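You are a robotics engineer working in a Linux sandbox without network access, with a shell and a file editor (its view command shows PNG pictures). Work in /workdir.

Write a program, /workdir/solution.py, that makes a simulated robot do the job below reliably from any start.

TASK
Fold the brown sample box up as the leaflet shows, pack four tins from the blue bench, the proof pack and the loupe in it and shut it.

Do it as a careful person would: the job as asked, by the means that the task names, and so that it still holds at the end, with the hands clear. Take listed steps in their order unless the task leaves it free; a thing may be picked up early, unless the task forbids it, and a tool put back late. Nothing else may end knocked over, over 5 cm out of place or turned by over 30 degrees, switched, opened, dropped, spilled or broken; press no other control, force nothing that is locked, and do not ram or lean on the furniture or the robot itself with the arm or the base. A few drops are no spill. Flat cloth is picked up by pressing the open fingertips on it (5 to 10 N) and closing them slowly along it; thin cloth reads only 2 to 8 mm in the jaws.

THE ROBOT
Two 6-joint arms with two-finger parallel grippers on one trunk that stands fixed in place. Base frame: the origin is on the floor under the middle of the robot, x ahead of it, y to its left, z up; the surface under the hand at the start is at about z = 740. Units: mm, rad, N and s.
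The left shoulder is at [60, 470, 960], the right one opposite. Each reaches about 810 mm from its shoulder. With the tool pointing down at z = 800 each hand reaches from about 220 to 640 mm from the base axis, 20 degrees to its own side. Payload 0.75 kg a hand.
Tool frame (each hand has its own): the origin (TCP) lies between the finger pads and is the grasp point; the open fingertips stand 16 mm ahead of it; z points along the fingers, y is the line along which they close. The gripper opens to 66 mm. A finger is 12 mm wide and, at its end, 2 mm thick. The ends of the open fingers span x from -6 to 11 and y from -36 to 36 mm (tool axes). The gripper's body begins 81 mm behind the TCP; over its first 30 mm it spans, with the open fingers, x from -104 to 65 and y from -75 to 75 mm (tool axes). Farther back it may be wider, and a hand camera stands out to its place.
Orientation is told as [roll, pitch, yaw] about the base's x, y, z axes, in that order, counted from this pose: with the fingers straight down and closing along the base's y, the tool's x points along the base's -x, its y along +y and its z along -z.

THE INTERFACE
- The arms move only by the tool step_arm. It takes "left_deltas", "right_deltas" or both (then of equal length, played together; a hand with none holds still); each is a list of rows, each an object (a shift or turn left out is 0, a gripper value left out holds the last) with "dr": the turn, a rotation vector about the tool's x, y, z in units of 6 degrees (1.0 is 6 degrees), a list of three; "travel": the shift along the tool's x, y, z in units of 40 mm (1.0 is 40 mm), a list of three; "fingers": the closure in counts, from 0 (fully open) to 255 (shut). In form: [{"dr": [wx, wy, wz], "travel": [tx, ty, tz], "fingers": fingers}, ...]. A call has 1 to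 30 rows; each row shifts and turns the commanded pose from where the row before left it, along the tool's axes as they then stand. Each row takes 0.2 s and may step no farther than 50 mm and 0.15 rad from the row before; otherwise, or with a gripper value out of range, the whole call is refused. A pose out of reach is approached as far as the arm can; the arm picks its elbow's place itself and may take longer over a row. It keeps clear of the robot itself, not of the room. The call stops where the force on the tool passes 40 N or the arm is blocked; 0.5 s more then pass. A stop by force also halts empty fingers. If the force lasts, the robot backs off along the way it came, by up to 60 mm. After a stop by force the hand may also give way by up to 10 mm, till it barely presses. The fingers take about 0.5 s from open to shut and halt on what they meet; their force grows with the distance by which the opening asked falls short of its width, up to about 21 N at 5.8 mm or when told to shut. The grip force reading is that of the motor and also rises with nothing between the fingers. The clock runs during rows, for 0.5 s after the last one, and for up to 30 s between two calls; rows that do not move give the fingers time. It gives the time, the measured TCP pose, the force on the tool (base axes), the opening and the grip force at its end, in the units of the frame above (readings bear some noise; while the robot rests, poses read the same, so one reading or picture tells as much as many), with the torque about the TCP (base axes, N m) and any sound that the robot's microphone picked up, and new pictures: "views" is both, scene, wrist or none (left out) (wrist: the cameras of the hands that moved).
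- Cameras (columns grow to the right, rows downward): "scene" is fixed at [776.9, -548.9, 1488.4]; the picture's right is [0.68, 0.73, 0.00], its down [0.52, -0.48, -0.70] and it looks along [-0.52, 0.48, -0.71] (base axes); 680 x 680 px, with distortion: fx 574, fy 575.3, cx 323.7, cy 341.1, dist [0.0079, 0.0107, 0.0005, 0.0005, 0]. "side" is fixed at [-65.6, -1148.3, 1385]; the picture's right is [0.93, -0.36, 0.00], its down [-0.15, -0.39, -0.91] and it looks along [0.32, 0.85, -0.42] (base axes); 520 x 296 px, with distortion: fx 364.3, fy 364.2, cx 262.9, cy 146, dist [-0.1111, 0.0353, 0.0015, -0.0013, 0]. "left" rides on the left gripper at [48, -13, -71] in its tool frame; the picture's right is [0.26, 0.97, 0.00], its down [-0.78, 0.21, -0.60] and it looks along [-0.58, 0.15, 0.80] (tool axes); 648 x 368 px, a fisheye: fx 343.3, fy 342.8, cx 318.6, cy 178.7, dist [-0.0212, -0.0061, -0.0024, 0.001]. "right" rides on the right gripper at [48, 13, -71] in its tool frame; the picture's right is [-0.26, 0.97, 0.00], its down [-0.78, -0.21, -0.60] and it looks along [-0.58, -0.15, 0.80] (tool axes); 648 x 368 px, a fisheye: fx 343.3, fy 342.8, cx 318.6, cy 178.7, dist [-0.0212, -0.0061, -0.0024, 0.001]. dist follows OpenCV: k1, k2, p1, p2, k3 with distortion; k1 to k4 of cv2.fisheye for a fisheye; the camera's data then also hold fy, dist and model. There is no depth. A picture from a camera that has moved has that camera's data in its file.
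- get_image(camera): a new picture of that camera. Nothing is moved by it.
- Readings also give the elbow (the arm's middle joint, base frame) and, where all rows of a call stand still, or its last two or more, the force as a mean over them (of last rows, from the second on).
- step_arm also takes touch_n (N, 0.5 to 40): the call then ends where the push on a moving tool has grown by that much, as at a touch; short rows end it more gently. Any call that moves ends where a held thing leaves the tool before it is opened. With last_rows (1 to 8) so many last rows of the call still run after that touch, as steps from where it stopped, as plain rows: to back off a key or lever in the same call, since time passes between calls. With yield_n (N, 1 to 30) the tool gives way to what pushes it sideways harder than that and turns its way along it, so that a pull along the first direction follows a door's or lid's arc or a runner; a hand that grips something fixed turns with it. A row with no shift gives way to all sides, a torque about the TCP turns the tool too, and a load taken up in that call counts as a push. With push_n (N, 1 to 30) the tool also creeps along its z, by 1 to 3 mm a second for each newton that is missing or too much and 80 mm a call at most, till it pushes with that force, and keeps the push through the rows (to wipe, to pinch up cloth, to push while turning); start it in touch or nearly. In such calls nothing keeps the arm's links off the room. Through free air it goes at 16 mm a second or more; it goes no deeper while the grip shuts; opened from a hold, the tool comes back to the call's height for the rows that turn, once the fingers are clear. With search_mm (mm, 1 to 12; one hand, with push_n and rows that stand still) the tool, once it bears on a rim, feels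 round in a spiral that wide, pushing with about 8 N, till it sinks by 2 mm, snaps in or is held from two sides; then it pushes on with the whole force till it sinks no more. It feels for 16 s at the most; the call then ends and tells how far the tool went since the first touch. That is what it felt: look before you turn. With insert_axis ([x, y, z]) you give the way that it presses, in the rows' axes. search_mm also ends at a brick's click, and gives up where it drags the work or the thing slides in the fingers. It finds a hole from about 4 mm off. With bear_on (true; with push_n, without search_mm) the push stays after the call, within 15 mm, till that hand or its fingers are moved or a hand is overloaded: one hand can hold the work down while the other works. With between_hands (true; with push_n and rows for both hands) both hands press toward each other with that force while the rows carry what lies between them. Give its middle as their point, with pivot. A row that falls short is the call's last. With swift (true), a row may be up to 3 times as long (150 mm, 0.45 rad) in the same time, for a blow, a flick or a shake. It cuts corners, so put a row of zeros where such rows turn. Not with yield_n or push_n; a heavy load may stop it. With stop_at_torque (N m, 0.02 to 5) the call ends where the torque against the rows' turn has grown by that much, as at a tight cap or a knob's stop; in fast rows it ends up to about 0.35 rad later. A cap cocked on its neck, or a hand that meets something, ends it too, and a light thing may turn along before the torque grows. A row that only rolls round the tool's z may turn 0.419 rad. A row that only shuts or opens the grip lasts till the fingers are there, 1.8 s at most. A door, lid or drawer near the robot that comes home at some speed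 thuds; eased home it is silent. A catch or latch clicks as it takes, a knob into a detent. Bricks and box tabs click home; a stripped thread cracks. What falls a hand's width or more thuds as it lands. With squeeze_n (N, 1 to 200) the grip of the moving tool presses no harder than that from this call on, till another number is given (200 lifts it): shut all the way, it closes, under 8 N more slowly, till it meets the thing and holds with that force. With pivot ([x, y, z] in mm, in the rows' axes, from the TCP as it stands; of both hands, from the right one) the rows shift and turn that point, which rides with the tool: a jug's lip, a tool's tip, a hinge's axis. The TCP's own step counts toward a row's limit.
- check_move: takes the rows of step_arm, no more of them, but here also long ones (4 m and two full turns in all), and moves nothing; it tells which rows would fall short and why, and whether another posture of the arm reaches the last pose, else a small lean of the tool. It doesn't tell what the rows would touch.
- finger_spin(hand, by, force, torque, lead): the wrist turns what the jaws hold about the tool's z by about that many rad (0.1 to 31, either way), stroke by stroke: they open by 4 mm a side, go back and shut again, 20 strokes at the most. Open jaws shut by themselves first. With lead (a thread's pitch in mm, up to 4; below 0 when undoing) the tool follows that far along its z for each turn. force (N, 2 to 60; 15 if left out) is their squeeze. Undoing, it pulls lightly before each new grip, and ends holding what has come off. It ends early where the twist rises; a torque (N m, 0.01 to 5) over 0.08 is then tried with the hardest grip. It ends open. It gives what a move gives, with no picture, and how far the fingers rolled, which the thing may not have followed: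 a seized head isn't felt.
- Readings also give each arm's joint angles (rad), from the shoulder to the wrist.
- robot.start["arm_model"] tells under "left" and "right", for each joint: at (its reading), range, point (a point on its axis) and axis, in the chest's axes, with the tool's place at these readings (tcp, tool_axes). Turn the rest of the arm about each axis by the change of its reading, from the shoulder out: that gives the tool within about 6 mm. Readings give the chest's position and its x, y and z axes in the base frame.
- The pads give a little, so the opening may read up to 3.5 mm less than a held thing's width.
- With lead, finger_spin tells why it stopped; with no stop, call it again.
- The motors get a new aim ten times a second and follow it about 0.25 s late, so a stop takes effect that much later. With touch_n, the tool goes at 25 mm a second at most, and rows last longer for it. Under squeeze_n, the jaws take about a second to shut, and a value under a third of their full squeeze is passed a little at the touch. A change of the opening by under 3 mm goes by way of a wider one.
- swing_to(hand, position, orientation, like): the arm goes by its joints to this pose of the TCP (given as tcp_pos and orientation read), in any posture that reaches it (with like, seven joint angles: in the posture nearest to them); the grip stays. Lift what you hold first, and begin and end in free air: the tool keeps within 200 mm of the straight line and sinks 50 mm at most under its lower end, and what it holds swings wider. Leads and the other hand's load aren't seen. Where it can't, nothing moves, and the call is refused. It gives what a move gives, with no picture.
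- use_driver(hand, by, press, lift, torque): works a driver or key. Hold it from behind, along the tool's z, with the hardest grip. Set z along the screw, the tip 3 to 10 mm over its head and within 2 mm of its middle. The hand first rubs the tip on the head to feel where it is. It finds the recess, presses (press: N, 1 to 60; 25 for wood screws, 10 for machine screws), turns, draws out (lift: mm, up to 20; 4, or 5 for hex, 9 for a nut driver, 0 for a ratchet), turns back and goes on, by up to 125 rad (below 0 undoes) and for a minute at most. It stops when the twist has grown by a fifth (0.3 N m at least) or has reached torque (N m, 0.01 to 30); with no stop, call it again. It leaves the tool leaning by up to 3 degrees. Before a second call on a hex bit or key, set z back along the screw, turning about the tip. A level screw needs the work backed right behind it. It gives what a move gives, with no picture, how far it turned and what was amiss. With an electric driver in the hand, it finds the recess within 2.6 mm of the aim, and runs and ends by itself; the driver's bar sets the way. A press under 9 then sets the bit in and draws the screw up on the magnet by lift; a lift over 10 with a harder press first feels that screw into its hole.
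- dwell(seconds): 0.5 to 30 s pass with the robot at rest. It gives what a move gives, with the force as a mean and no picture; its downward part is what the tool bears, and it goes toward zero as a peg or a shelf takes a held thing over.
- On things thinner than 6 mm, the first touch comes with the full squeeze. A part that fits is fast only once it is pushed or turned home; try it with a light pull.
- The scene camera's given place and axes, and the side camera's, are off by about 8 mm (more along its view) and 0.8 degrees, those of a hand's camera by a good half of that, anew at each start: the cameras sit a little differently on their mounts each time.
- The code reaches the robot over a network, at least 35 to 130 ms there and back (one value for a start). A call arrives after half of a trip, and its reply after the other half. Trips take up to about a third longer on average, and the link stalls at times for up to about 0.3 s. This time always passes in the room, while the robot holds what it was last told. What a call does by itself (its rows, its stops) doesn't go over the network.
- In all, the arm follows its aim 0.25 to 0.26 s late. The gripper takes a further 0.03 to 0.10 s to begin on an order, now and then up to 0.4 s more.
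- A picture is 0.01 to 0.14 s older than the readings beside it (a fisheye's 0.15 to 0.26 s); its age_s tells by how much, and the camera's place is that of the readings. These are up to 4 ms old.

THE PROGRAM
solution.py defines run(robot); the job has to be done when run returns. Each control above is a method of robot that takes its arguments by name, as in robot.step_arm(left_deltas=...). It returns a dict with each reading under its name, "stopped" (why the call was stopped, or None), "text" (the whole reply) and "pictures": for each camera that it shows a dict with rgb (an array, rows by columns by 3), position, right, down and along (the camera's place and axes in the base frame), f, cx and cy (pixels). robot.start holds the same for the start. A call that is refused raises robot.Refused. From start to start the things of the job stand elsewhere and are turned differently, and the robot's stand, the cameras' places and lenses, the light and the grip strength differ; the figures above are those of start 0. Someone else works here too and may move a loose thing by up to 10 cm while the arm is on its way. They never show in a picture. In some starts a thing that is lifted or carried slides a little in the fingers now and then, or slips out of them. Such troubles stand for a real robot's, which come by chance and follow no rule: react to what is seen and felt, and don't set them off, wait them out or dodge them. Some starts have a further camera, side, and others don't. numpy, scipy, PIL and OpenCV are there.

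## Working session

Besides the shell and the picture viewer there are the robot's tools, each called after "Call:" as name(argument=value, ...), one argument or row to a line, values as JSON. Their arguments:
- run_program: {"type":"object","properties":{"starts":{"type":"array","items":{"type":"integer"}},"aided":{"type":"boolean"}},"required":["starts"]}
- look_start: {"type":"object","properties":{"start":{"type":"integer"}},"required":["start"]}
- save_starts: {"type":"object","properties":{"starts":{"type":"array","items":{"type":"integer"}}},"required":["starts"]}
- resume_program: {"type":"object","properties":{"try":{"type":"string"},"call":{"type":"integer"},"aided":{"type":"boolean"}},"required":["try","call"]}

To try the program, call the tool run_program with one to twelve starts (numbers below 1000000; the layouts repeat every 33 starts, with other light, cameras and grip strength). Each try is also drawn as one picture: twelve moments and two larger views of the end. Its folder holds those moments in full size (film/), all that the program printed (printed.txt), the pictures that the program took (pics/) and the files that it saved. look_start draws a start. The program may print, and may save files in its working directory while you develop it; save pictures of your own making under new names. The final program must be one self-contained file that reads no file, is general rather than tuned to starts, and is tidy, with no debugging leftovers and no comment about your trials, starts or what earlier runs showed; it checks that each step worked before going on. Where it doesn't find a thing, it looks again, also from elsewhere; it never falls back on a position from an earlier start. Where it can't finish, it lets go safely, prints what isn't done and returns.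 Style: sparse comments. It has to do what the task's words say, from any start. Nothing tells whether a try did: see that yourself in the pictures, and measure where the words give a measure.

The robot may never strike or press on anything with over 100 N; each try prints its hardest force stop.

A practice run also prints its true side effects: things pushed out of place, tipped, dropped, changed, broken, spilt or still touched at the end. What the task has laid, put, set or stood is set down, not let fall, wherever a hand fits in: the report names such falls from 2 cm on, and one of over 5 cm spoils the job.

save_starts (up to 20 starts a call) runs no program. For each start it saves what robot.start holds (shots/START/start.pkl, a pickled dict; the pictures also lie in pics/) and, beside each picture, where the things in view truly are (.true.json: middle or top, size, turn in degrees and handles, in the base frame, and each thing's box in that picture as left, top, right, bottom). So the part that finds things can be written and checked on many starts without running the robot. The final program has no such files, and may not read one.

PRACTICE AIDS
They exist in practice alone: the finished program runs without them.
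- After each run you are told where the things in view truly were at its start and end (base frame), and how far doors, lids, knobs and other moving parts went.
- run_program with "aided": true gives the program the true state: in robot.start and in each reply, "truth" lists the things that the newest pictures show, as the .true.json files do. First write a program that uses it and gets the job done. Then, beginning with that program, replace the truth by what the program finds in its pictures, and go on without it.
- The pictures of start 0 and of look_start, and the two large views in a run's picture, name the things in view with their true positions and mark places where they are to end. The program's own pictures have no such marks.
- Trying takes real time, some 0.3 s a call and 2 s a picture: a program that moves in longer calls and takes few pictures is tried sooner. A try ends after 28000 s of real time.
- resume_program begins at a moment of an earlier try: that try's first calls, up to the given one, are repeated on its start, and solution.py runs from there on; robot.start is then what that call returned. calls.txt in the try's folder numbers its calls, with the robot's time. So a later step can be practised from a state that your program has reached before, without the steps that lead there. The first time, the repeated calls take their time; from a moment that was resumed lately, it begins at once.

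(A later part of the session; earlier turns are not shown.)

```bash
cd /workdir && cat src/kin.py src/sight.py
```

```text
"""Fold the sample box up from its flat blank, pack the tins, the proof pack and the loupe, and shut it."""
import contextlib
import copy
import itertools
import re
from functools import partial

import cv2
import numpy as np
from scipy import ndimage, sparse
from scipy.sparse.csgraph import dijkstra
from scipy.spatial.transform import Rotation as Rot

# The arms' build. FLEX is how far each joint bends unseen under load, rad per N m.
HANDS = ('left', 'right')
SIGN = {'left': -1.0, 'right': 1.0}
DOWN = np.diag([-1.0, 1.0, -1.0])
X, Y, Z = np.eye(3)
UPPER, BEND, FORE, PALM = 305.9, 0.1965, 300.0, 199.8
Q_LOW = np.array([-3.05, -1.81, 0.33, -3.05, -1.83, -3.05])
Q_HIGH = np.array([3.05, 1.22, 3.10, 3.05, 2.19, 3.05])
FLEX = np.array([0, 0.3, 2, 7, 9, 5]) / 1000


def unit(v):
    v = np.asarray(v, float)
    return v / (np.linalg.norm(v, axis=-1, keepdims=True) + 1e-12)


def rot(vec):
    return cv2.Rodrigues(np.asarray(vec, float))[0]


def rotvec(m):
    return Rot.from_matrix(m).as_rotvec()


def wrap(a):
    return (a + np.pi) % (2 * np.pi) - np.pi


def shoulder(hand):
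    return np.array([60.0, -470.0 * SIGN[hand], 960.0])


def chain(hand, q):
    """TCP position and axes, and each joint's point and axis."""
    s = SIGN[hand]
    o = shoulder(hand)
    a = rot(Z * s * q[0])
    elbow = o + a @ rot(Y * (q[1] + BEND)) @ Z * UPPER
    b = a @ rot(Y * (q[1] + q[2]))
    wrist = elbow + b @ Z * FORE
    c = b @ rot(Z * s * q[3])
    d = c @ rot(Y * q[4])
    points = np.array([o, o, elbow, wrist, wrist, wrist])
    axes = np.array([Z * s, a @ Y, a @ Y, b @ Z * s, c @ Y, d @ Z * s])
    return wrist + d @ Z * PALM, d @ rot(Z * s * q[5]), points, axes


def inverse(hand, p, R, near=None):
    """Joint angles for a TCP pose, or None where it is out of reach."""
    s = SIGN[hand]
    w = p - R[:, 2] * PALM - shoulder(hand)
    r, dist = np.hypot(w[0], w[1]), np.linalg.norm(w)
    c = (dist ** 2 - UPPER ** 2 - FORE ** 2) / (2 * UPPER * FORE)
    if abs(c) >= 1:
        return None
    turn, knee = np.arctan2(w[1], w[0]), np.arccos(c)
    lean = np.arctan2(r, w[2]) - np.arctan2(FORE * np.sin(knee), UPPER + FORE * c)
    m = (rot(Z * turn) @ rot(Y * (lean + knee))).T @ R
    roll, spin = np.arctan2(m[1, 2], m[0, 2]), np.arctan2(m[2, 1], -m[2, 0])
    q = np.array([s * turn, lean - BEND, knee + BEND, s * roll, np.arccos(np.clip(m[2, 2], -1, 1)), s * spin])
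    if near is not None:
        flipped = np.r_[q[:3], wrap(q[3] + np.pi), -q[4], wrap(q[5] + np.pi)]
        if np.abs(flipped - near).sum() < np.abs(q - near).sum():
            return flipped
    return q


def gravity(hand, q):
    """Rough torque of the arm's own weight about each joint, N m."""
    p, R, points, axes = chain(hand, q)
    o, elbow, wrist = points[0], points[2], points[3]
    masses = ((1, 0.8, o + 0.68 * (elbow - o)), (2, 0.75, elbow + 0.63 * (wrist - elbow)),
              (5, 0.95, p + R @ [-8.0, 0.0, -110.0]))
    torque = np.zeros(6)
    for joint, kg, at in masses:
        torque[:joint + 1] += np.sum(np.cross(at - points, -Z * kg * 0.00981) * axes, 1)[:joint + 1]
    return torque


class Unknown:
    def __init__(self, spread, value=0.0):
        self.spread = np.array(spread, float)
        self.value = np.zeros(len(spread)) + value
        self.expected = self.value.copy()


def solve(terms):
    """One Gauss-Newton step over terms of (what is missing, {unknown: slopes})."""
    unknowns = list({u: None for _, slopes in terms for u in slopes})
    ends = np.cumsum([0] + [len(u.value) for u in unknowns])
    where = {u: np.arange(a, b) for u, a, b in zip(unknowns, ends, ends[1:])}
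    weight = np.concatenate([u.spread for u in unknowns]) ** -2
    normal, pull = np.diag(weight), weight * np.concatenate([u.expected - u.value for u in unknowns])
    for missing, slopes in terms:
        index, J = np.concatenate([where[u] for u in slopes]), np.hstack(list(slopes.values()))
        normal[np.ix_(index, index)] += J.T @ J
        pull[index] += J.T @ missing
    change = np.linalg.solve(normal, pull)
    for u in unknowns:
        u.value += change[where[u]]


# The box's frame lies under the middle of its base: u points to the far side, v to the lid, z up.
BENCH, CARD = 740.0, 2.8
SIDE, END, EAR, WALL, LID, WING = 96.3, 81.5, 78.2, 45.0, 153.2, 92.1


def mirrored(half):
    return half + [(-u, v) for u, v in half[::-1]]


def panels():
    """The flat blank: name -> parent, a point of the crease, the way out from it, outline."""
    parts = {
        'base': (None, (0, 0), X, mirrored([(SIDE, -END), (SIDE, END)])),
        'front': ('base', (0, -END), -Y, mirrored([(95, -126.9), (95, -END)])),
        'top': ('front', (0, -126.9), -Y, mirrored([(93.2, -133.5), (93.5, -126.9)])),
        'inner': ('top', (0, -133.5), -Y, mirrored([(37, -174.9), (39.1, -177.8), (69.1, -177.8), (71, -174.8),
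                                                   (90.4, -174.8), (93.2, -133.5)])),
        'back': ('base', (0, END), Y, mirrored([(95, END), (95, 126.5)])),
        'lid': ('back', (0, 126.5), Y, mirrored([(WING, 126.5), (WING, 279.4)])),
        'flap': ('lid', (0, 279.7), Y, mirrored([(86.5, 279.4), (74.9, 314.6)]))}
    for s, name in ((1, 'far'), (-1, 'near')):
        def flip(outline):
            return [(s * u, v) for u, v in outline[::s]]
        parts[name + ' side'] = ('base', (s * SIDE, 0), s * X,
                                 flip([(SIDE, -EAR), (140.6, -EAR), (140.6, EAR), (SIDE, EAR)]))
        parts[name + ' front ear'] = (name + ' side', (0, -EAR), -Y, flip(
            [(98.5, -EAR), (98.5, -135.8), (128.7, -135.6), (138.7, -116.1), (138.6, -EAR)]))
        parts[name + ' back ear'] = (name + ' side', (0, EAR), Y, flip(
            [(138.6, EAR), (138.8, 110), (128.7, 129.8), (98.6, 129.8), (98.6, EAR)]))
        parts[name + ' wing'] = ('lid', (s * WING, 0), s * X, flip(
            [(WING, 131.5), (102.6, 135.4), (114.9, 147.9), (128.2, 171.7), (128.2, 257.1), (WING, 271.3)]))
    return parts


def rim_points(outline, step=4.0):
    """Points along an outline and the way out from each; none counts near a corner."""
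    corners = np.c_[np.array(outline, float), np.zeros(len(outline))]
    points, normals = [], []
    for a, b in zip(corners, np.roll(corners, -1, 0)):
        length = np.linalg.norm(b - a)
        for t in np.linspace(0, 1, int(length / step) + 1, endpoint=False):
            points.append(a + (b - a) * t)
            normals.append(np.cross(unit(b - a), Z) * (t > 0))
    return np.array(points), np.array(normals)


PANELS = panels()
NAMES = list(PANELS)
RIMS = [rim_points(PANELS[name][3]) for name in NAMES]
RIM_POINT, RIM_OUT = (np.concatenate(column) for column in zip(*RIMS))
RIM_PANEL = np.concatenate([np.full(len(rim[0]), i) for i, rim in enumerate(RIMS)])
CARRIED_BY = np.eye(len(NAMES))
for child in NAMES[1:]:
    CARRIED_BY[NAMES.index(child)] += CARRIED_BY[NAMES.index(PANELS[child][0])]


FINGER_SEEN = np.array([[7.3, 33.5, 15.5], [2.5, 39, 0]])
FINGER_HULL = np.array([(x, y, z) for z, xs, ys in ((17, (-7, 9), (-1, 4)), (-6, (-15, 16), (0, 14)),
                                                    (-29, (-22, 22), (2, 24)), (-54, (-30, 27), (4, 27)),
                                                    (-70, (-30, 28), (0, 43))) for x in xs for y in ys], float)


class Box:
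    """Where the box lies (x, y, yaw) and how far each crease is folded."""

    def __init__(self, place):
        self.folds = Unknown(np.full(len(NAMES), 1e-4))
        self.lay(place)

    def lay(self, place):
        self.place = Unknown([30, 30, 0.15], place)

    def point(self, at):
        centre, turn = self.frame
        return centre + np.asarray(at, float) @ turn.T

    def pose(self, point, R, tip=TIP):
        R = self.frame[1] @ R
        return self.point(point) - R @ tip, R

    @property
    def frame(self):
        return np.r_[self.place.value[:2], BENCH], rot(Z * self.place.value[2])

    def __getitem__(self, name):
        return np.degrees(self.folds.value[NAMES.index(name)])

    def expect(self, name, degrees, spread):
        i = NAMES.index(name)
        self.folds.value[i] = self.folds.expected[i] = np.radians(degrees)
        self.folds.spread[i] = np.radians(spread)

    def shape(self):
        """Rim points with their outward and face normals, and each crease's point and axis."""
        centre, turn = self.frame
        frames, creases = {None: (centre + Z * CARD / 2, turn)}, []
        for (name, (parent, at, out, _)), angle in zip(PANELS.items(), self.folds.value):
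            (p, R), at, axis = frames[parent], np.r_[at, 0.0], np.cross(out, Z)
            folded = R @ rot(axis * angle)
            frames[name] = (p + R @ at - folded @ at, folded)
            creases.append((p + R @ at, R @ axis))
        p, R = (np.array([frames[name][k] for name in NAMES])[RIM_PANEL] for k in (0, 1))
        return (p + np.einsum('nij,nj->ni', R, RIM_POINT), np.einsum('nij,nj->ni', R, RIM_OUT), R[:, :, 2],
                np.array(creases))


class Camera:
    def __init__(self, joints=None):
        self.joints = joints
        self.mount = Unknown([4, 4, 6] + [0.005] * 3 if joints else [12] * 3 + [0.02] * 3)
        self.card = np.array([0.45, 0.035, 190])


class View:
    """A picture, and where its camera truly stood."""

    def __init__(self, camera, picture, arm=None):
        self.camera, self.picture = camera, picture
        self.rgb = cv2.GaussianBlur(np.asarray(picture['rgb'], np.uint8), (0, 0), 0.7)
        self.given = (np.array(picture['position'], float),
                      Rot.from_matrix(np.c_[picture['right'], picture['down'], picture['along']]).as_matrix())
        self.hand = arm and (arm.name, arm.q + FLEX * gravity(arm.name, arm.q), arm.seen, chain(arm.name, arm.q)[0])
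        self.slack = Unknown([0.5] * 3 + [0.002] * 3 if arm else [0.2] * 3 + [0.0004] * 3)
        self.opening = arm and arm.opening
        self.edges = self.tips = None
        self.place()
        self.colours()

    def place(self):
        p, R = self.given
        if self.hand:
            name, q, seen, modelled = self.hand
            tcp, axes, points, joints = chain(name, q + self.camera.joints.value)
            turn = axes @ seen[1].T
            self.tool = tcp + seen[0] - modelled, axes
            p, R = self.tool[0] + turn @ (p - seen[0]), turn @ R
            self.by_joints = np.r_[np.cross(joints, p - points).T, joints.T]
        self.by_mount = np.kron(np.eye(2), R)
        shift = self.by_mount @ self.camera.mount.value + self.slack.value
        self.eye, self.axes = p + shift[:3], rot(shift[3:]) @ R

    def project(self, points):
        x, y, z = np.moveaxis((points - self.eye) @ self.axes, -1, 0)
        lens = self.picture
        k = lens.get('dist', np.zeros(5))
        if lens.get('model') == 'fisheye':
            r = np.hypot(x, y) + 1e-9
            t = np.arctan2(r, z)
            scale = t * np.polyval([k[3], k[2], k[1], k[0], 1], np.minimum(t * t, 1.7)) / r
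            a, b = x * scale, y * scale
        else:
            x, y = np.clip(np.array([x, y]) / np.maximum(z, 1), -3, 3)
            r2 = np.minimum(x * x + y * y, 1.2)
            scale = np.polyval([k[4], k[1], k[0], 1], r2)
            a = x * scale + 2 * k[2] * x * y + k[3] * (r2 + 2 * x * x)
            b = y * scale + 2 * k[3] * x * y + k[2] * (r2 + 2 * y * y)
        return np.stack([lens['f'] * a + lens['cx'], lens.get('fy', lens['f']) * b + lens['cy']], -1)

    def tones(self):
        log = np.log(np.float32(self.rgb) + 4)
        return np.dstack([log[..., 0] - log[..., 2], log @ np.float32([-0.5, 1, -0.5]), self.rgb.max(-1)])

    def card_tones(self, box=None):
        if box:
            tones = self.tones()[cv2.erode(self.silhouette(box), np.ones((7, 7))) * self.unhidden() > 0]
        else:
            tones = sample(self.tones() * self.unhidden()[..., None], self.project(grid(300, 560, -200, 300, 4, BENCH)))
        return tones[(tones[..., 0] > 0.16) & (tones[..., 0] < 0.9) & (tones[..., 2] > 80)]

    def colours(self):
        """Balance white on the card, and tell card (+1) from open background (-1) and from dark parts or glare (0)."""
        warm, green, bright = np.moveaxis(self.tones(), -1, 0)
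        card = self.camera.card
        warm, green = warm - card[0], green - card[1]
        cast, tint = card[0] - 0.4, card[1] - 0.03
        self.gains = np.float32(np.exp([-cast / 2, -tint, cast / 2]))
        is_card = (warm > -0.17 - 0.12 * (bright > 250)) & (warm < 0.3) & (np.abs(green) < 0.09) & (bright > 35)
        is_open = (warm < -0.3) & (self.rgb[..., 0] < 243) & ((bright > 0.6 * card[2]) | (warm < -0.53) & (bright > 50))
        self.kind = np.int8((np.float32(is_card) - is_open) * self.unhidden())

    def unhidden(self):
        clear = np.pad(np.ones(np.subtract(self.rgb.shape[:2], 6), np.float32), 3)
        for s in (-1, 1) if self.hand else ():
            finger = self.project(self.tool[0] + ((FINGER_HULL + Y * self.opening / 2) * [1, s, 1]) @ self.tool[1].T)
            cv2.fillConvexPoly(clear, cv2.convexHull(finger.astype(np.int32)), 0)
        return clear

    def silhouette(self, box):
        points, _, faces, _ = box.shape()
        mask = np.zeros(self.kind.shape, np.uint8)
        for side in (-1, 0, 1):
            pixels = np.round(self.project(points + faces * side * CARD / 2) * 8).astype(np.int32)
            for i in range(len(NAMES)):
                cv2.fillPoly(mask, [pixels[RIM_PANEL == i]], 1, shift=3)
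        return mask

    def find_edges(self, box, reach):
        """Seek the card's edge across the outline that the box should show, so many pixels either way."""
        points, outs, faces, _ = box.shape()
        pixels = self.project(points)
        along = unit(self.project(points + np.cross(faces, outs)) - pixels)
        across = along[:, ::-1] * [1, -1]
        across *= np.sign(np.sum(across * (self.project(points + outs) - pixels), 1))[:, None]
        side = np.sign(np.sum(across * (self.project(points + faces) - pixels), 1)) * CARD / 2
        side[points[:, 2] + faces[:, 2] * side < BENCH + 0.5] = 0
        pixels = self.project(points + faces * side[:, None])
        beyond = pixels[:, None] + across[:, None] * np.array([2.5, 4.5])[:, None]
        index = np.flatnonzero(outs.any(1) & (sample(self.silhouette(box), beyond).max(1) == 0))
        steps = np.arange(-reach - 3, reach + 3.1, 0.5)
        lines = pixels[index, None] + across[index, None] * steps[:, None]
        kind, warm = sample(self.kind, lines), sample(self.rgb @ (self.gains * np.int8([1, 0, -1])), lines)
        drop = warm[:, 5:-7] - warm[:, 7:-5]
        score = drop * (kind[:, :-12] > 0.7) * (kind[:, 12:] < -0.7) / (1 + (steps[6:-6] / reach) ** 2)
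        best, rows = np.clip(score.argmax(1), 1, drop.shape[1] - 2), np.arange(len(index))
        before, peak, after = (drop[rows, best + d] for d in (-1, 0, 1))
        between = np.clip((after - before) / np.maximum(2 * peak - before - after, 1e-3), -1, 1)
        hits = pixels[index] + across[index] * (steps[6:-6][best] + 0.25 * between)[:, None]
        good = score[rows, best] > 4
        index = index[good]
        self.edges = box, index, side[index, None], hits[good], across[index], reach

    def term(self, calibrate):
        box, index, side, hits, across, reach = self.edges
        points, _, faces, creases = box.shape()
        points = points[index] + faces[index] * side
        pixels = self.project(points)
        self.misses = np.sum((hits - pixels) * across, 1)
        weight = 0.4 / np.sqrt(1 + (self.misses / max(0.6, reach / 6)) ** 2) / max(1, reach / 6)
        slope = np.stack([np.sum((self.project(points + 0.1 * e) - pixels) * across, 1) for e in (X, Y, Z)], 1)
        slope *= 10 * weight[:, None]
        by_eye = -np.c_[slope, np.cross(points - self.eye, slope)]
        swing = np.cross(creases[:, 1], points[:, None] - creases[:, 0])
        slopes = {self.slack: by_eye, box.place: np.c_[slope[:, :2], np.cross(points - box.frame[0], slope)[:, 2]],
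                  box.folds: np.sum(swing * slope[:, None], 2) * CARRIED_BY[RIM_PANEL[index]]}
        if calibrate:
            slopes[self.camera.mount] = by_eye @ self.by_mount
            if self.hand:
                slopes[self.camera.joints] = by_eye @ self.by_joints
        return self.misses * weight, slopes

    def find_fingers(self, others):
        """The open fingers are what stays dark in all pictures of this camera."""
        usual = np.percentile([view.rgb.max(-1) for view in others], 70, 0)
        row, col = np.indices(usual.shape)
        self.tips = []
        for s in (-1, 1):
            tip, inner = self.project(self.tool[0] + (FINGER_SEEN * [1, s, 1]) @ self.tool[1].T)
            near = np.hypot(col - tip[0], row - tip[1]) < 30
            dark = np.argwhere(near & (usual <= np.percentile(usual[near], [3, 70]).mean()))[:, ::-1]
            self.tips.append(dark[np.argsort(dark @ (tip - inner))[-5:]].mean(0))

    def tip_term(self):
        points = self.tool[0] + (FINGER_SEEN[0] * [[1, -1, 1], [1, 1, 1]]) @ self.tool[1].T
        pixels = self.project(points)
        misses = (self.tips - pixels).ravel()
        weight = 0.8 / np.sqrt(1 + (misses / 4) ** 4)
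        slope = np.stack([self.project(points + 0.1 * e) - pixels for e in (X, Y, Z)], -1) * 10
        by_eye = -np.dstack([slope, np.cross(points[:, None] - self.eye, slope)]).reshape(4, 6)
        return misses * weight, {self.camera.mount: by_eye @ self.by_mount * weight[:, None]}

    def agreement(self, box):
        """How much of the box's silhouette shows card, less what shows open background."""
        return np.sum(self.kind * self.silhouette(box))

    def discord(self, box):
        """Pixels in and just round the box's silhouette that speak against it, and for it."""
        inside = self.silhouette(box)
        around = cv2.dilate(inside, np.ones((13, 13))) - cv2.dilate(inside, np.ones((5, 5)))
        within = cv2.erode(inside, np.ones((5, 5))) - cv2.erode(inside, np.ones((13, 13)))
        votes = np.r_[self.kind[within > 0], -self.kind[around > 0]]
        return np.array([np.sum(votes < 0), np.sum(votes > 0)])


def grid(x0, x1, y0, y1, cell, z):
    x, y = np.meshgrid(np.arange(x0, x1, cell), np.arange(y0, y1, cell))
    return np.dstack([x, y, np.full(x.shape, z)])


def sample(image, pixels):
    if not pixels.size:
        return np.zeros(pixels.shape[:2], np.float32)
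    return cv2.remap(np.float32(image), np.float32(pixels), None, cv2.INTER_LINEAR)


def adjust(views, calibrate=False):
    for _ in range(2):
        solve([view.term(calibrate) for view in views] + [view.tip_term() for view in views if view.tips])
        for view in views:
            view.place()


def match(box, views, reaches, earlier=None):
    """Fit the box to new views; with a list of earlier ones, calibrate the cameras and arms on them all."""
    for reach in reaches:
        for view in views:
            view.find_edges(box, reach if view.hand else max(3, reach / 2))
        adjust(views + (earlier or []), earlier is not None)


def align(view, seen, box):
    """Shift a view so that the blank, as seen in it, falls on the box."""
    centre, turn = box.frame[0], Z * (box.place.value[2] - seen[2])
    view.slack.value = np.r_[centre + rot(turn) @ (view.eye - np.r_[seen[:2], BENCH]) - view.eye, turn]
    view.place()


def search(box, views, turns, within=1000.0, cell=5.0):
    """Lay the box where its shadow best covers the card that the views show; gives the share covered."""
    plane, half = grid(-200, 1050, -750, 750, cell, BENCH + CARD), int(400 / cell)
    seen = [sample(view.kind, view.project(plane)) for view in views]
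    best = -1, box.place.value.copy()
    allowed = np.linalg.norm(plane[half:-half, half:-half, :2] - best[1][:2], axis=-1) < within
    for yaw in best[1][2] + np.radians(turns):
        box.place.value[2], scores, total = yaw, 0, 1
        points = box.shape()[0]
        for view, kind in zip(views, seen):
            shadow = view.eye + (points - view.eye) * (BENCH + CARD - view.eye[2]) / (points[:, 2:] - view.eye[2])
            corners = np.round(((shadow[:, :2] - box.place.value[:2]) / cell + half) * 8).astype(np.int32)
            mask = np.zeros((2 * half + 1,) * 2, np.float32)
            for i in range(len(NAMES)):
                cv2.fillPoly(mask, [corners[RIM_PANEL == i]], 1, shift=3)
            scores, total = scores + cv2.matchTemplate(kind, mask, cv2.TM_CCORR), total + mask.sum()
        _, score, _, (col, row) = cv2.minMaxLoc(np.where(allowed, scores / total, -1))
        if score > best[0]:
            best = score, np.r_[plane[row + half, col + half, :2], yaw]
    box.lay(best[1])
    return best[0]


def seek(box, views, creases):
    """Take the angles of the creases that suit the views best, or the likely ones where they cannot tell."""
    def suit(angles):
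        for name, angle in zip(creases, angles):
            box.expect(name, angle, 6)
        return sum(view.agreement(box) for view in views) - 1.5 * sum(abs(a - b[0]) for a, b in zip(angles, choices))

    def refined(best):
        for i, angles in enumerate(choices):
            best = max([(*best[:i], angle, *best[i + 1:]) for angle in angles], key=suit)
        return best

    choices = [np.r_[likely, np.arange(low, high + 1, 8)] for likely, low, high in creases.values()]
    coarse = list(itertools.product(*[angles[::2] for angles in choices]))
    suit(max(refined(coarse[0]), refined(max(coarse, key=suit)), key=suit))


def misfit(box, views):
    against, in_favour = sum(view.discord(box) for view in views)
    return (against + 50) / (against + in_favour + 50)


def blank_in(view, about):
    box = Box(about.place.value)
    return search(box, [view], np.arange(-12, 13, 2), 70), box


def has_moved(before, after, about):
    share, box = blank_in(after, about)
    match(box, [after], (20, 12, 6, 4))
    last = box.place.value.copy()
    before.slack = after.slack
    before.place()
    match(box, [before], (20, 12, 6, 4))
    shifted = (np.abs(box.place.value - last) > [5, 5, 0.03]).any()
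    return share > 0.3 and (shifted or misfit(box, [before]) > misfit(box, [after]) + 0.15)


def balance(own, box=None):
    tones = np.concatenate([view.card_tones(box) for view in own])
    require(len(tones), 'the flat blank is not in sight')
    own[0].camera.card = np.median(tones[tones[:, 2] <= max(245, np.percentile(tones[:, 2], 5))], 0)
    for view in own:
        view.colours()


def calibrate(views):
    """Fit the flat blank, the cameras' mounts and the arms' joint errors to all views together."""
    box, done = Box([420, -40, 0]), []
    cameras = {view.camera: [other for other in views if other.camera is view.camera] for view in views}
    for own in cameras.values():
        balance(own)
    search(box, views, np.arange(-90, 91, 6), cell=10.0)
    for own in cameras.values():
        balance(own, box)
        own.sort(key=lambda view: -np.sum(sample(view.unhidden(), view.project(box.shape()[0][None]))))
        fits = {view: blank_in(view, box) for view in own[:5]}
        own[:5] = sorted(fits, key=lambda view: -fits[view][0])
        align(own[0], fits[own[0]][1].place.value, box)
    for rank in itertools.zip_longest(*cameras.values()):
        for view in filter(None, rank):
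            view.place()
            match(box, [view], (30, 20, 12, 6, 4) if len(done) < 14 else (16, 8, 4), done)
            done.append(view)
    for camera, own in cameras.items():
        balance(own, box)
        if camera.joints:
            own[0].find_fingers(own)
    match(box, views, (6, 4, 3), [])
    return box
```

```bash
cd /workdir && sed -n 320,665p src/job.py
```

```text
            if arm.asked == 0 and arm.opening > width - 8:
                arm.rest()
                nearest = np.argmin([np.linalg.norm((pose[0] - arm.goal[0])[:2]) for pose in poses])
                self.rig.move(hand, lifted(arm.goal, poses[nearest][0][2] - arm.goal[0][2]), *poses[nearest::-1])
                set_down(holding(thing.xy, 0, R))
            raise

    def clear(self, zone):
        """Put the things that lie in a zone of the map aside."""
        away = distance_to(zone)
        for thing in sorted(self.things, key=lambda thing: -away[cells(thing.xy)]):
            if not (zone & thing.covers(MAP)).any():
                continue
            hand, room, radius = self.hand_for(thing), self.room(thing), RADIUS[thing.kind]
            free = (away > radius + 6) & (self.bench.inland > radius + 8)
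            for gap, R in itertools.product((24, 8), self.grips(thing, room)[:12:3]):
                ends = room.fits(bulk(R, OPEN), 8, (free & (room.gaps[0] > radius + gap))[cells(NODES)])
                route = room.route(hand, thing, R, ends)
                if route:
                    break
            require(route, f'there is no room to put the {thing.kind} aside')
            R = self.pick(thing, R)
            self.bring(thing, R, route, holding(route[-1][0], -0.8, R))
            thing.xy = route[-1][0]

    def berth(self, thing, R, room, over):
        """The pose at which the thing and the opened fingers have the most room in the box."""
        hand, options = self.hand_for(thing), []
        spots = grid(-60, 61, -37, 42, 4, 0).reshape(-1, 3)
        liking = (-0.2 * np.linalg.norm(spots[:, None, :2] - SLOTS, axis=-1).min(1)
                  - 3 * (spots[:, 1] * SIGN[hand] > 0) + (np.abs(spots[:, 0]) < 20))
        spots = self.box.point(spots)
        liking -= np.maximum(0, RADIUS['tin'] - room.around(spots[:, None] + Z * CARD))
        square = self.box.place.value[2] - np.arctan2(R[1, 1], R[0, 1])
        for turn in wrap(square + np.radians(np.arange(0, 360, 90 if thing.kind == 'proof pack' else 15))):
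            turned = rot(Z * turn) @ R
            gaps = room.around(spots[:, None] + Z * CARD + bulk(turned, WIDTH[thing.kind] + 7, thing))
            scores = np.minimum(gaps, 8) - 6 * (gaps < 1) + liking - 0.6 * abs(turn)
            options += [(scores[i], holding(spots[i, :2], CARD - 0.8, turned)) for i in np.argsort(-scores)[:12]]
        for _, pose in sorted(options, key=lambda option: -option[0]):
            way = line(holding(over, OVER_WALL, R), lifted(pose, OVER_WALL))
            if all(reachable(hand, each) for each in way):
                return pose
        raise Trouble(f'there is no room in the box for the {thing.kind}')

    def look_inside(self, hand):
        """What is seen in the box, and, as less sure, what was seen there before and is hidden now."""
        views = self.locate([hand], {'back': (self.box['back'], 0, 100)}, PEEK)
        x, y = self.box.place.value[:2]
        seen = [thing for thing in find_things(views, (x - 130, x + 130, y - 120, y + 120), floor=CARD)
                if self.inside(thing.xy) and thing.score > 0.5]
        return seen + [Thing(thing.kind, thing.xy, thing.yaw, 0.48) for thing in self.packed
                       if all(np.linalg.norm(thing.xy - other.xy) > 35 for other in seen)]

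    def pack(self, count):
        if len(self.packed) >= count:
            return
        require(self.things, 'not found: ' + ', '.join(self.missing(self.packed)))
        thing = min(self.things, key=lambda thing: (thing.kind != 'proof pack', self.hand_for(thing) == 'left',
                                                    np.linalg.norm(thing.xy - self.work[:2])))
        hand, room = self.hand_for(thing), self.room(thing)
        self.stand_by(OTHER[hand])
        ends = np.linalg.norm(NODES - self.box.point([0, -20 * SIGN[hand], 0]), axis=-1) < 22
        for R in self.grips(thing, room):
            route = reachable(hand, holding(NODES[ends].mean(0)[:2], OVER_WALL, R)) and room.route(
                hand, thing, R, ends, OVER_WALL * self.inside(NODES))
            if route:
                break
        require(route, f'there is no way to the box for the {thing.kind}')
        planned = self.berth(thing, R, room, route[-1][0])
        self.bring(thing, self.pick(thing, R), route, planned)
        self.things.remove(thing)
        self.take_stock(self.things, self.look_inside(hand))
        require(len(self.packed) >= count, f'the {thing.kind} is not seen in the box')


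class Folder(Carrier):
    def within_reach(self, hand, poses, gap=8):
        return all(reachable(hand, (p, R)) and self.fixtures.around(p + hand_points(50) @ R.T) > gap for p, R in poses)

    def near_place(self):
        """The near side needs bench under it and room from the robot's stand, a far ear room from the leaflet."""
        for turn in (0, 7, 14):
            place = np.array([max(405 - 1.6 * turn, self.bench.edge + 130), self.work[1], np.radians(turn)])
            if any(self.within_reach(hand, [on_ear(hand, 1, 18, 0, place)], 14) for hand in HANDS):
                break
        return place

    def lies_at(self, place, slack=1):
        return (np.abs(self.box.place.value - place) / slack < [8, 12, 0.06]).all()

    def make_room(self):
        near, zone = self.near_place(), np.zeros(MAP.shape[:2], bool)
        for place in [*np.linspace(self.box.place.value, near, 8), *np.linspace(near, self.work, 4)[1:]]:
            zone |= card_height(Box(place)) > 0
        for place, patch in ((near, (-160, -140, -115, -15)), (self.work, (140, 160, -115, -15)),
                             (self.work, (-22, 22, -220, -175)), (self.work, (-15, 15, 310, 335))):
            zone[cells(Box(place).point(grid(*patch, 2, 0)))] = True
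        self.clear(distance_to(zone) < 12)

    def ear_hold(self, goal):
        """A hand, its poses on an ear, as much of the way to a goal as they allow, and whether it can tip there."""
        start = self.box.place.value
        ends = map(np.array, itertools.product(*np.c_[goal, (start + goal) / 2, start, self.work]))
        ends = [goal] + [end for end in ends if not self.lies_at(end)]
        holds = [(s > 0 and 0 < tilt < 20 and goal[2] * SIGN[hand] <= 0, hand, s, tilt)
                 for s in (1, -1) for tilt in (13, 18, 26, 35, -10) for hand in self.turns]
        for gap, end in itertools.product((8, 0), sorted(ends, key=lambda end: np.abs(end - goal) @ [1, 2, 100])):
            way = np.linspace(start, end, 7)
            for swings, hand, s, tilt in sorted(holds, key=lambda hold: not hold[0]):
                pose = partial(on_ear, hand, s, tilt, self.box[SIDES[s] + ' side'])
                borne = self.bench.inland[cells(self.box.point([s * SIDE, -98 * SIGN[hand], 0]))] > 8
                if borne and self.within_reach(hand, [pose(start, 60), *map(pose, way)], gap):
                    return hand, pose, way, swings and np.allclose(end, goal)
        raise Trouble('no ear of the blank is within reach')

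    def hold_down(self, hand):
        """Pin the blank as near its middle as this hand reaches."""
        for v, tilt in ((20, 48), (45, 48), (70, 48), (70, 28), (105, 48), (105, 15), (155, 48), (155, 28), (155, 5)):
            point = 0, -v * SIGN[hand], CARD
            pose = self.at(point, pointing(Y * SIGN[hand], tilt))
            if reachable(hand, pose) and reachable(hand, lifted(pose, 77)):
                break
        self.pin(hand, point, tilt=tilt)

    def pinch_ear(self, hand, pose):
        """Close across the ear's width, pressing, so that the inner fingertip sinks into the slit beside it."""
        arm = self.arms[hand]
        self.hold_down(OTHER[hand])
        self.rig.fly({hand: pose(60, 2)}, opening=54)
        for lean in (2, 3, 1, 2.5):
            self.rig.move(hand, pose(10, lean), step=12, opening=54, hold=1)
            self.rig.settle(hand)
            arm.want = -3 * Z
            self.rig.move(hand, pose(2, lean), step=4, hold=1)
            self.rig.move(hand, opening=0, hold=10, squeeze_n=7.5)
            arm.want = -5 * Z
            self.rig.move(hand, pose(1, 0), step=1, hold=2)
            self.rig.move(hand, hold=3, squeeze_n=200)
            self.rig.press(**{hand: 0})
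            if 33 < arm.opening < 41:
                return
            self.rig.move(hand, pose(20, lean), step=4, opening=arm.opening + 4)
        self.turns.reverse()
        raise Trouble('the ear is not in the jaws')

    def release_ear(self, hand):
        """The fingertip may be wedged in the slit and would take the blank along: ease it out while that is held."""
        arm, (p, R) = self.arms[hand], self.arms[hand].goal
        self.hold_down(OTHER[hand])
        self.rig.move(hand, opening=44, hold=2)
        for height, twist in ((12, 0), (14, 0.05), (16, -0.05), (18, 0.1), (20, -0.1), (22, 0)):
            self.rig.move(hand, (p + Z * height, R @ rot((Y + Z) * twist)), step=1, hold=4)
            if arm.pose[0][2] > arm.goal[0][2] - 4:
                break
        self.rig.move(hand, (p + Z * 60, R), step=8)

    def slide(self, goal, bent):
        """Draw the blank towards a goal by an ear, and bend its near side there; tells whether that is bent by now."""
        hand, pose, way, swings = self.ear_hold(goal)
        self.let_go(hand)
        self.pinch_ear(hand, partial(pose, way[0]))
        self.stand_by(OTHER[hand])
        self.rig.move(hand, *[pose(place, 5, -3) for place in way], step=8, hold=1)
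        self.box.lay(way[-1])
        if swings and not bent and self.arms[hand].opening > 33:
            bent = self.bend_side(-1, hand)
        self.rig.move(hand, pose(way[-1], 1), step=2)
        self.release_ear(hand)
        self.locate(HANDS, {'near side': BENT if bent else (0, 0, 48)})
        return bent

    def bend_side(self, s, hand):
        """Hold a side flat while this hand swings the rest of the box up about their crease; tells if its grip held."""
        hinge, opening = ([s * SIDE, 0, CARD / 2], s * Y), self.arms[hand].opening
        self.pin(OTHER[hand], (s * 114, 55 * SIGN[hand], CARD), opening=10, tilt=25, lean=10 * s)
        self.tip_box(hand, *hinge, 50)
        self.rig.wait(2)
        held = self.arms[hand].opening > opening / 2
        self.tip_box(hand, *hinge, -25)
        self.let_go(OTHER[hand])
        self.tip_box(hand, *hinge, -25)
        return held

    def haul(self):
        """Bring the box within both hands' reach by a side that stands."""
        if not self.lies_at(self.work):
            self.stand_by('left')
            self.grab_side('right')
            (p, R), (centre, turn) = self.arms['right'].goal, self.box.frame
            way = np.linspace(self.box.place.value, self.work, 5)
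            self.rig.move('right', *[Box(place).pose((p - centre) @ turn, turn.T @ R, 0 * TIP) for place in way],
                          step=8, hold=2)
            self.box.lay(self.work)
            self.locate()

    def raise_side(self, s):
        name, out = SIDES[s] + ' side', s * X
        if self.box[name] >= 76:
            return
        bent = self.box[name] > 32
        if s > 0:
            self.haul()
            if not bent:
                self.let_go('left')
                self.grab_side('right', 32)
                require(self.bend_side(s, 'right'), 'the box slipped from the jaws')
                self.locate(HANDS, {name: BENT})
                self.haul()
        else:
            for _ in range(5):
                if not (bent and self.lies_at(self.near_place(), 2)):
                    bent = self.slide(self.near_place(), bent)
            require(bent, 'its crease is not bent')
        crease, R = np.array([s * SIDE, -36, CARD / 2]), pointing(Y, 25, out, 10)

        def below(degrees):
            edge = crease + 43.3 * raised(degrees - 2, out)
            return edge + R[:, 2] * min(10.4, (4.5 - edge[2]) / R[2, 2])

        def arc(degrees):
            return crease + 35.3 * raised(degrees, out)

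        self.pin('left', (0, 55, CARD), 18)
        first, tip = max(self.box[name], BENT[1]), TIP + X * 6 - s * Y * OPEN / 2
        self.rig.fly({'right': self.at(below(first) + out * 9 + Z * 60, R, tip)}, opening=OPEN)
        go = self.guide('right', R, tip)
        go(below(first) + out * 9, step=10)
        self.rig.settle('right')
        go(below(first), step=4, push=-2 * out, hold=1)
        go(*map(below, np.linspace(first, 76, 7)), step=4, push=1.5 * Z - 4 * out)
        go(arc(85), arc(100), step=6, push=-3.5 * out)
        go(arc(120), arc(143), step=6, push=-2.5 * (out + Z), hold=1)
        go(push=-4 * out - 8.5 * Z, hold=4)
        self.rig.wait(12)
        go(arc(110), arc(80), arc(70) + Z * 45, step=10, push=0)
        self.locate(['right'], {name: (85, 0, 100), SIDES[s] + ' front ear': (-4, -40, 8),
                                SIDES[s] + ' back ear': (-4, -40, 8)})
        require(self.box[name] >= 76, 'it does not stand')

    def fold_ear(self, su, sv):
        name = SIDES[su] + (' back ear' if sv > 0 else ' front ear')
        hand, top, seconds, enough = ('left', 155, 8, 65) if sv > 0 else ('right', 110, 0, 38)
        self.haul()
        self.let_go(hand)
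        if sv > 0:
            self.pin('right', (0, -72, CARD))
        else:
            self.pin('left', (0, 68, CARD), opening=40)

        def pose(degrees, up=0):
            ear = raised(degrees, sv * Y, -su * X)
            tilt = np.interp(degrees, [90, 150], [15 * (su > 0), -8]) * (sv > 0)
            R = axes_of(-raised(tilt, Z, ear), np.cross(ear, Z) * su)
            return self.at([su * SIDE, sv * EAR, 27 + up] + ear * 42, R)

        first, rest = max(self.box[name], min(self.box[name] + 22, 14)), 0.56 * top
        self.rig.fly({hand: pose(first, 50)}, opening=OPEN)
        self.rig.move(hand, pose(first), step=15)
        self.clamp(hand, 1, 5, 'the ear')
        self.rig.move(hand, *map(pose, np.linspace(first, top, 10)[1:]), hold=1)
        self.rig.wait(seconds)
        held = self.arms[hand].opening >= 1
        self.rig.move(hand, *map(pose, np.linspace(top, rest, 5)[1:]))
        self.rig.move(hand, opening=25, hold=1)
        self.rig.move(hand, pose(rest, 50))
        self.locate([hand], {name: (rest, rest - 24, rest + 8) if held else (0, -40, 96)})
        require(self.box[name] >= enough, 'it does not stay in')

    def raise_front(self):
        """Stand the front wall up, and break the crease at its top between the fingers."""
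        def below(degrees, off=0, up=0):
            lean = np.interp(degrees, [10, 74], [45, 10])
            _, v, z = [0, -END - off, CARD / 2 + up] + 92.3 * raised(degrees, -Y) + 18 * raised(lean - 90)
            return v, z, -lean, OPEN

        if self.box['top'] > 38:
            return
        self.haul()
        self.let_go('right')
        first = max(self.box['front'] - 14, 10)
        if self.box['front'] < 14:
            self.grab_side('left')
            self.tip_box('left', SIDE * X, Y, 14)
        self.rig.fly({'right': self.jaw_pose(0, *below(first, 32, 60), -1)}, opening=OPEN)
        self.jaws('right', [below(first, 32, 8)], side=-1, step=12)
        self.rig.settle('right')
        self.jaws('right', [below(first, 0, 1)], side=-1)
        if self.box['front'] < 14:
            self.tip_box('left', SIDE * X, Y, -14)
        self.pin('left', (0, 68, CARD), opening=40)
        self.arms['right'].want = 2 * Y + Z
        self.jaws('right', map(below, np.linspace(first, 74, 7)[1:]), side=-1, step=6)
        self.arms['right'].want = 1.5 * Y
        self.jaws('right', [(-84.4, 85.6, -10, OPEN)], side=-1, step=6, hold=1)
        self.jaws('right', [(-85, 60, -5, 40), (-85, 42, 0, 10)], side=-1, hold=1)

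        def under_crease(degrees, lean, opening=10):
            _, v, z = [0, -END, CARD / 2] + 40 * raised(degrees, -Y) + CARD / 2 * raised(degrees + 90, -Y)
            return v, z, lean, opening

        self.arms['right'].want = -2 * (Y + Z)
        self.jaws('right', [under_crease(70, 10), under_crease(45, 20), under_crease(15, 30)])
        self.rig.wait(5)
        self.arms['right'].want = np.zeros(3)
        self.jaws('right', [under_crease(17, 28, 14), under_crease(45, 10, 14)])
        self.jaws('right', [(-95, 70, 5, 30), (-95, 105, 0, 30)], step=10)
        self.locate(['right'], {'front': (35, 0, 96), 'top': (49, 0, 96)})
        require(self.box['front'] > 15 and self.box['top'] > 25, 'it does not stand')

    def turn_inner_wall(self, first, fold):
        """One finger turns the inner wall over, which draws the front wall up; gives that finger's way down."""
        def behind(front, off=0):
            _, v, z = [0, -END - off, CARD / 2] + 45.4 * raised(front, -Y) + 37 * raised(front + fold + 14 - off, -Y)
            return v, z, -15, OPEN

        self.rig.fly({'right': lifted(self.jaw_pose(0, *behind(first, 14)), 45)}, opening=OPEN)
        self.jaws('right', [behind(first, 14)], step=12)
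        self.jaws('right', [*map(behind, np.linspace(first, max(first, 122 - fold), 5)), (-57, 60, -15, OPEN)])
        self.arms['right'].want = -3 * Z
        self.jaws('right', [(-54, 53, -15, OPEN)], step=3)
        return [(-56, 48, -15, OPEN), (-60, 45, -15, OPEN), (-52, 43, -12, 48), (-46, 38, -9, 43), (-47, 26, -4, 38),
                (-53, 16, 0, 31)]

    def prop_front_wall(self, first):
        """An inner wall that has sprung back is too limp for that, so the other finger raises the front wall."""
        def below(front, off=0):
            _, v, z = [0, -END - off, 0] + 45.4 * raised(front, -Y) + 9 * raised(-60)
            return v, max(z, 4), -30, OPEN

        self.rig.fly({'right': lifted(self.jaw_pose(0, *below(first, 14), -1), 70)}, opening=OPEN)
        self.jaws('right', [below(first, 14)], side=-1, step=12)
        self.rig.settle('right')
        self.arms['right'].want = 4 * Y
        self.jaws('right', [*map(below, np.linspace(first, 78, 5)), (-87, 38, -45, OPEN), (-87, 38, -45, 32)], side=-1,
                  hold=2)
        self.arms['right'].want = 2 * Y - 3 * Z
        self.jaws('right', [(-86, 35, -15, 32)], side=-1, step=3)
        return [(-55, 26, -4, 32)]

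    def roll_inner_wall(self):
        """Bring the inner wall down with one finger and pinch it against the front wall."""
        arm, first, fold = self.arms['right'], self.box['front'], self.box['top'] + self.box['inner']
        self.pin('left', (0, 68, CARD), opening=40)
        self.rig.clicks = 0
        keys = self.turn_inner_wall(first, fold) if fold < 70 else self.prop_front_wall(first)
```

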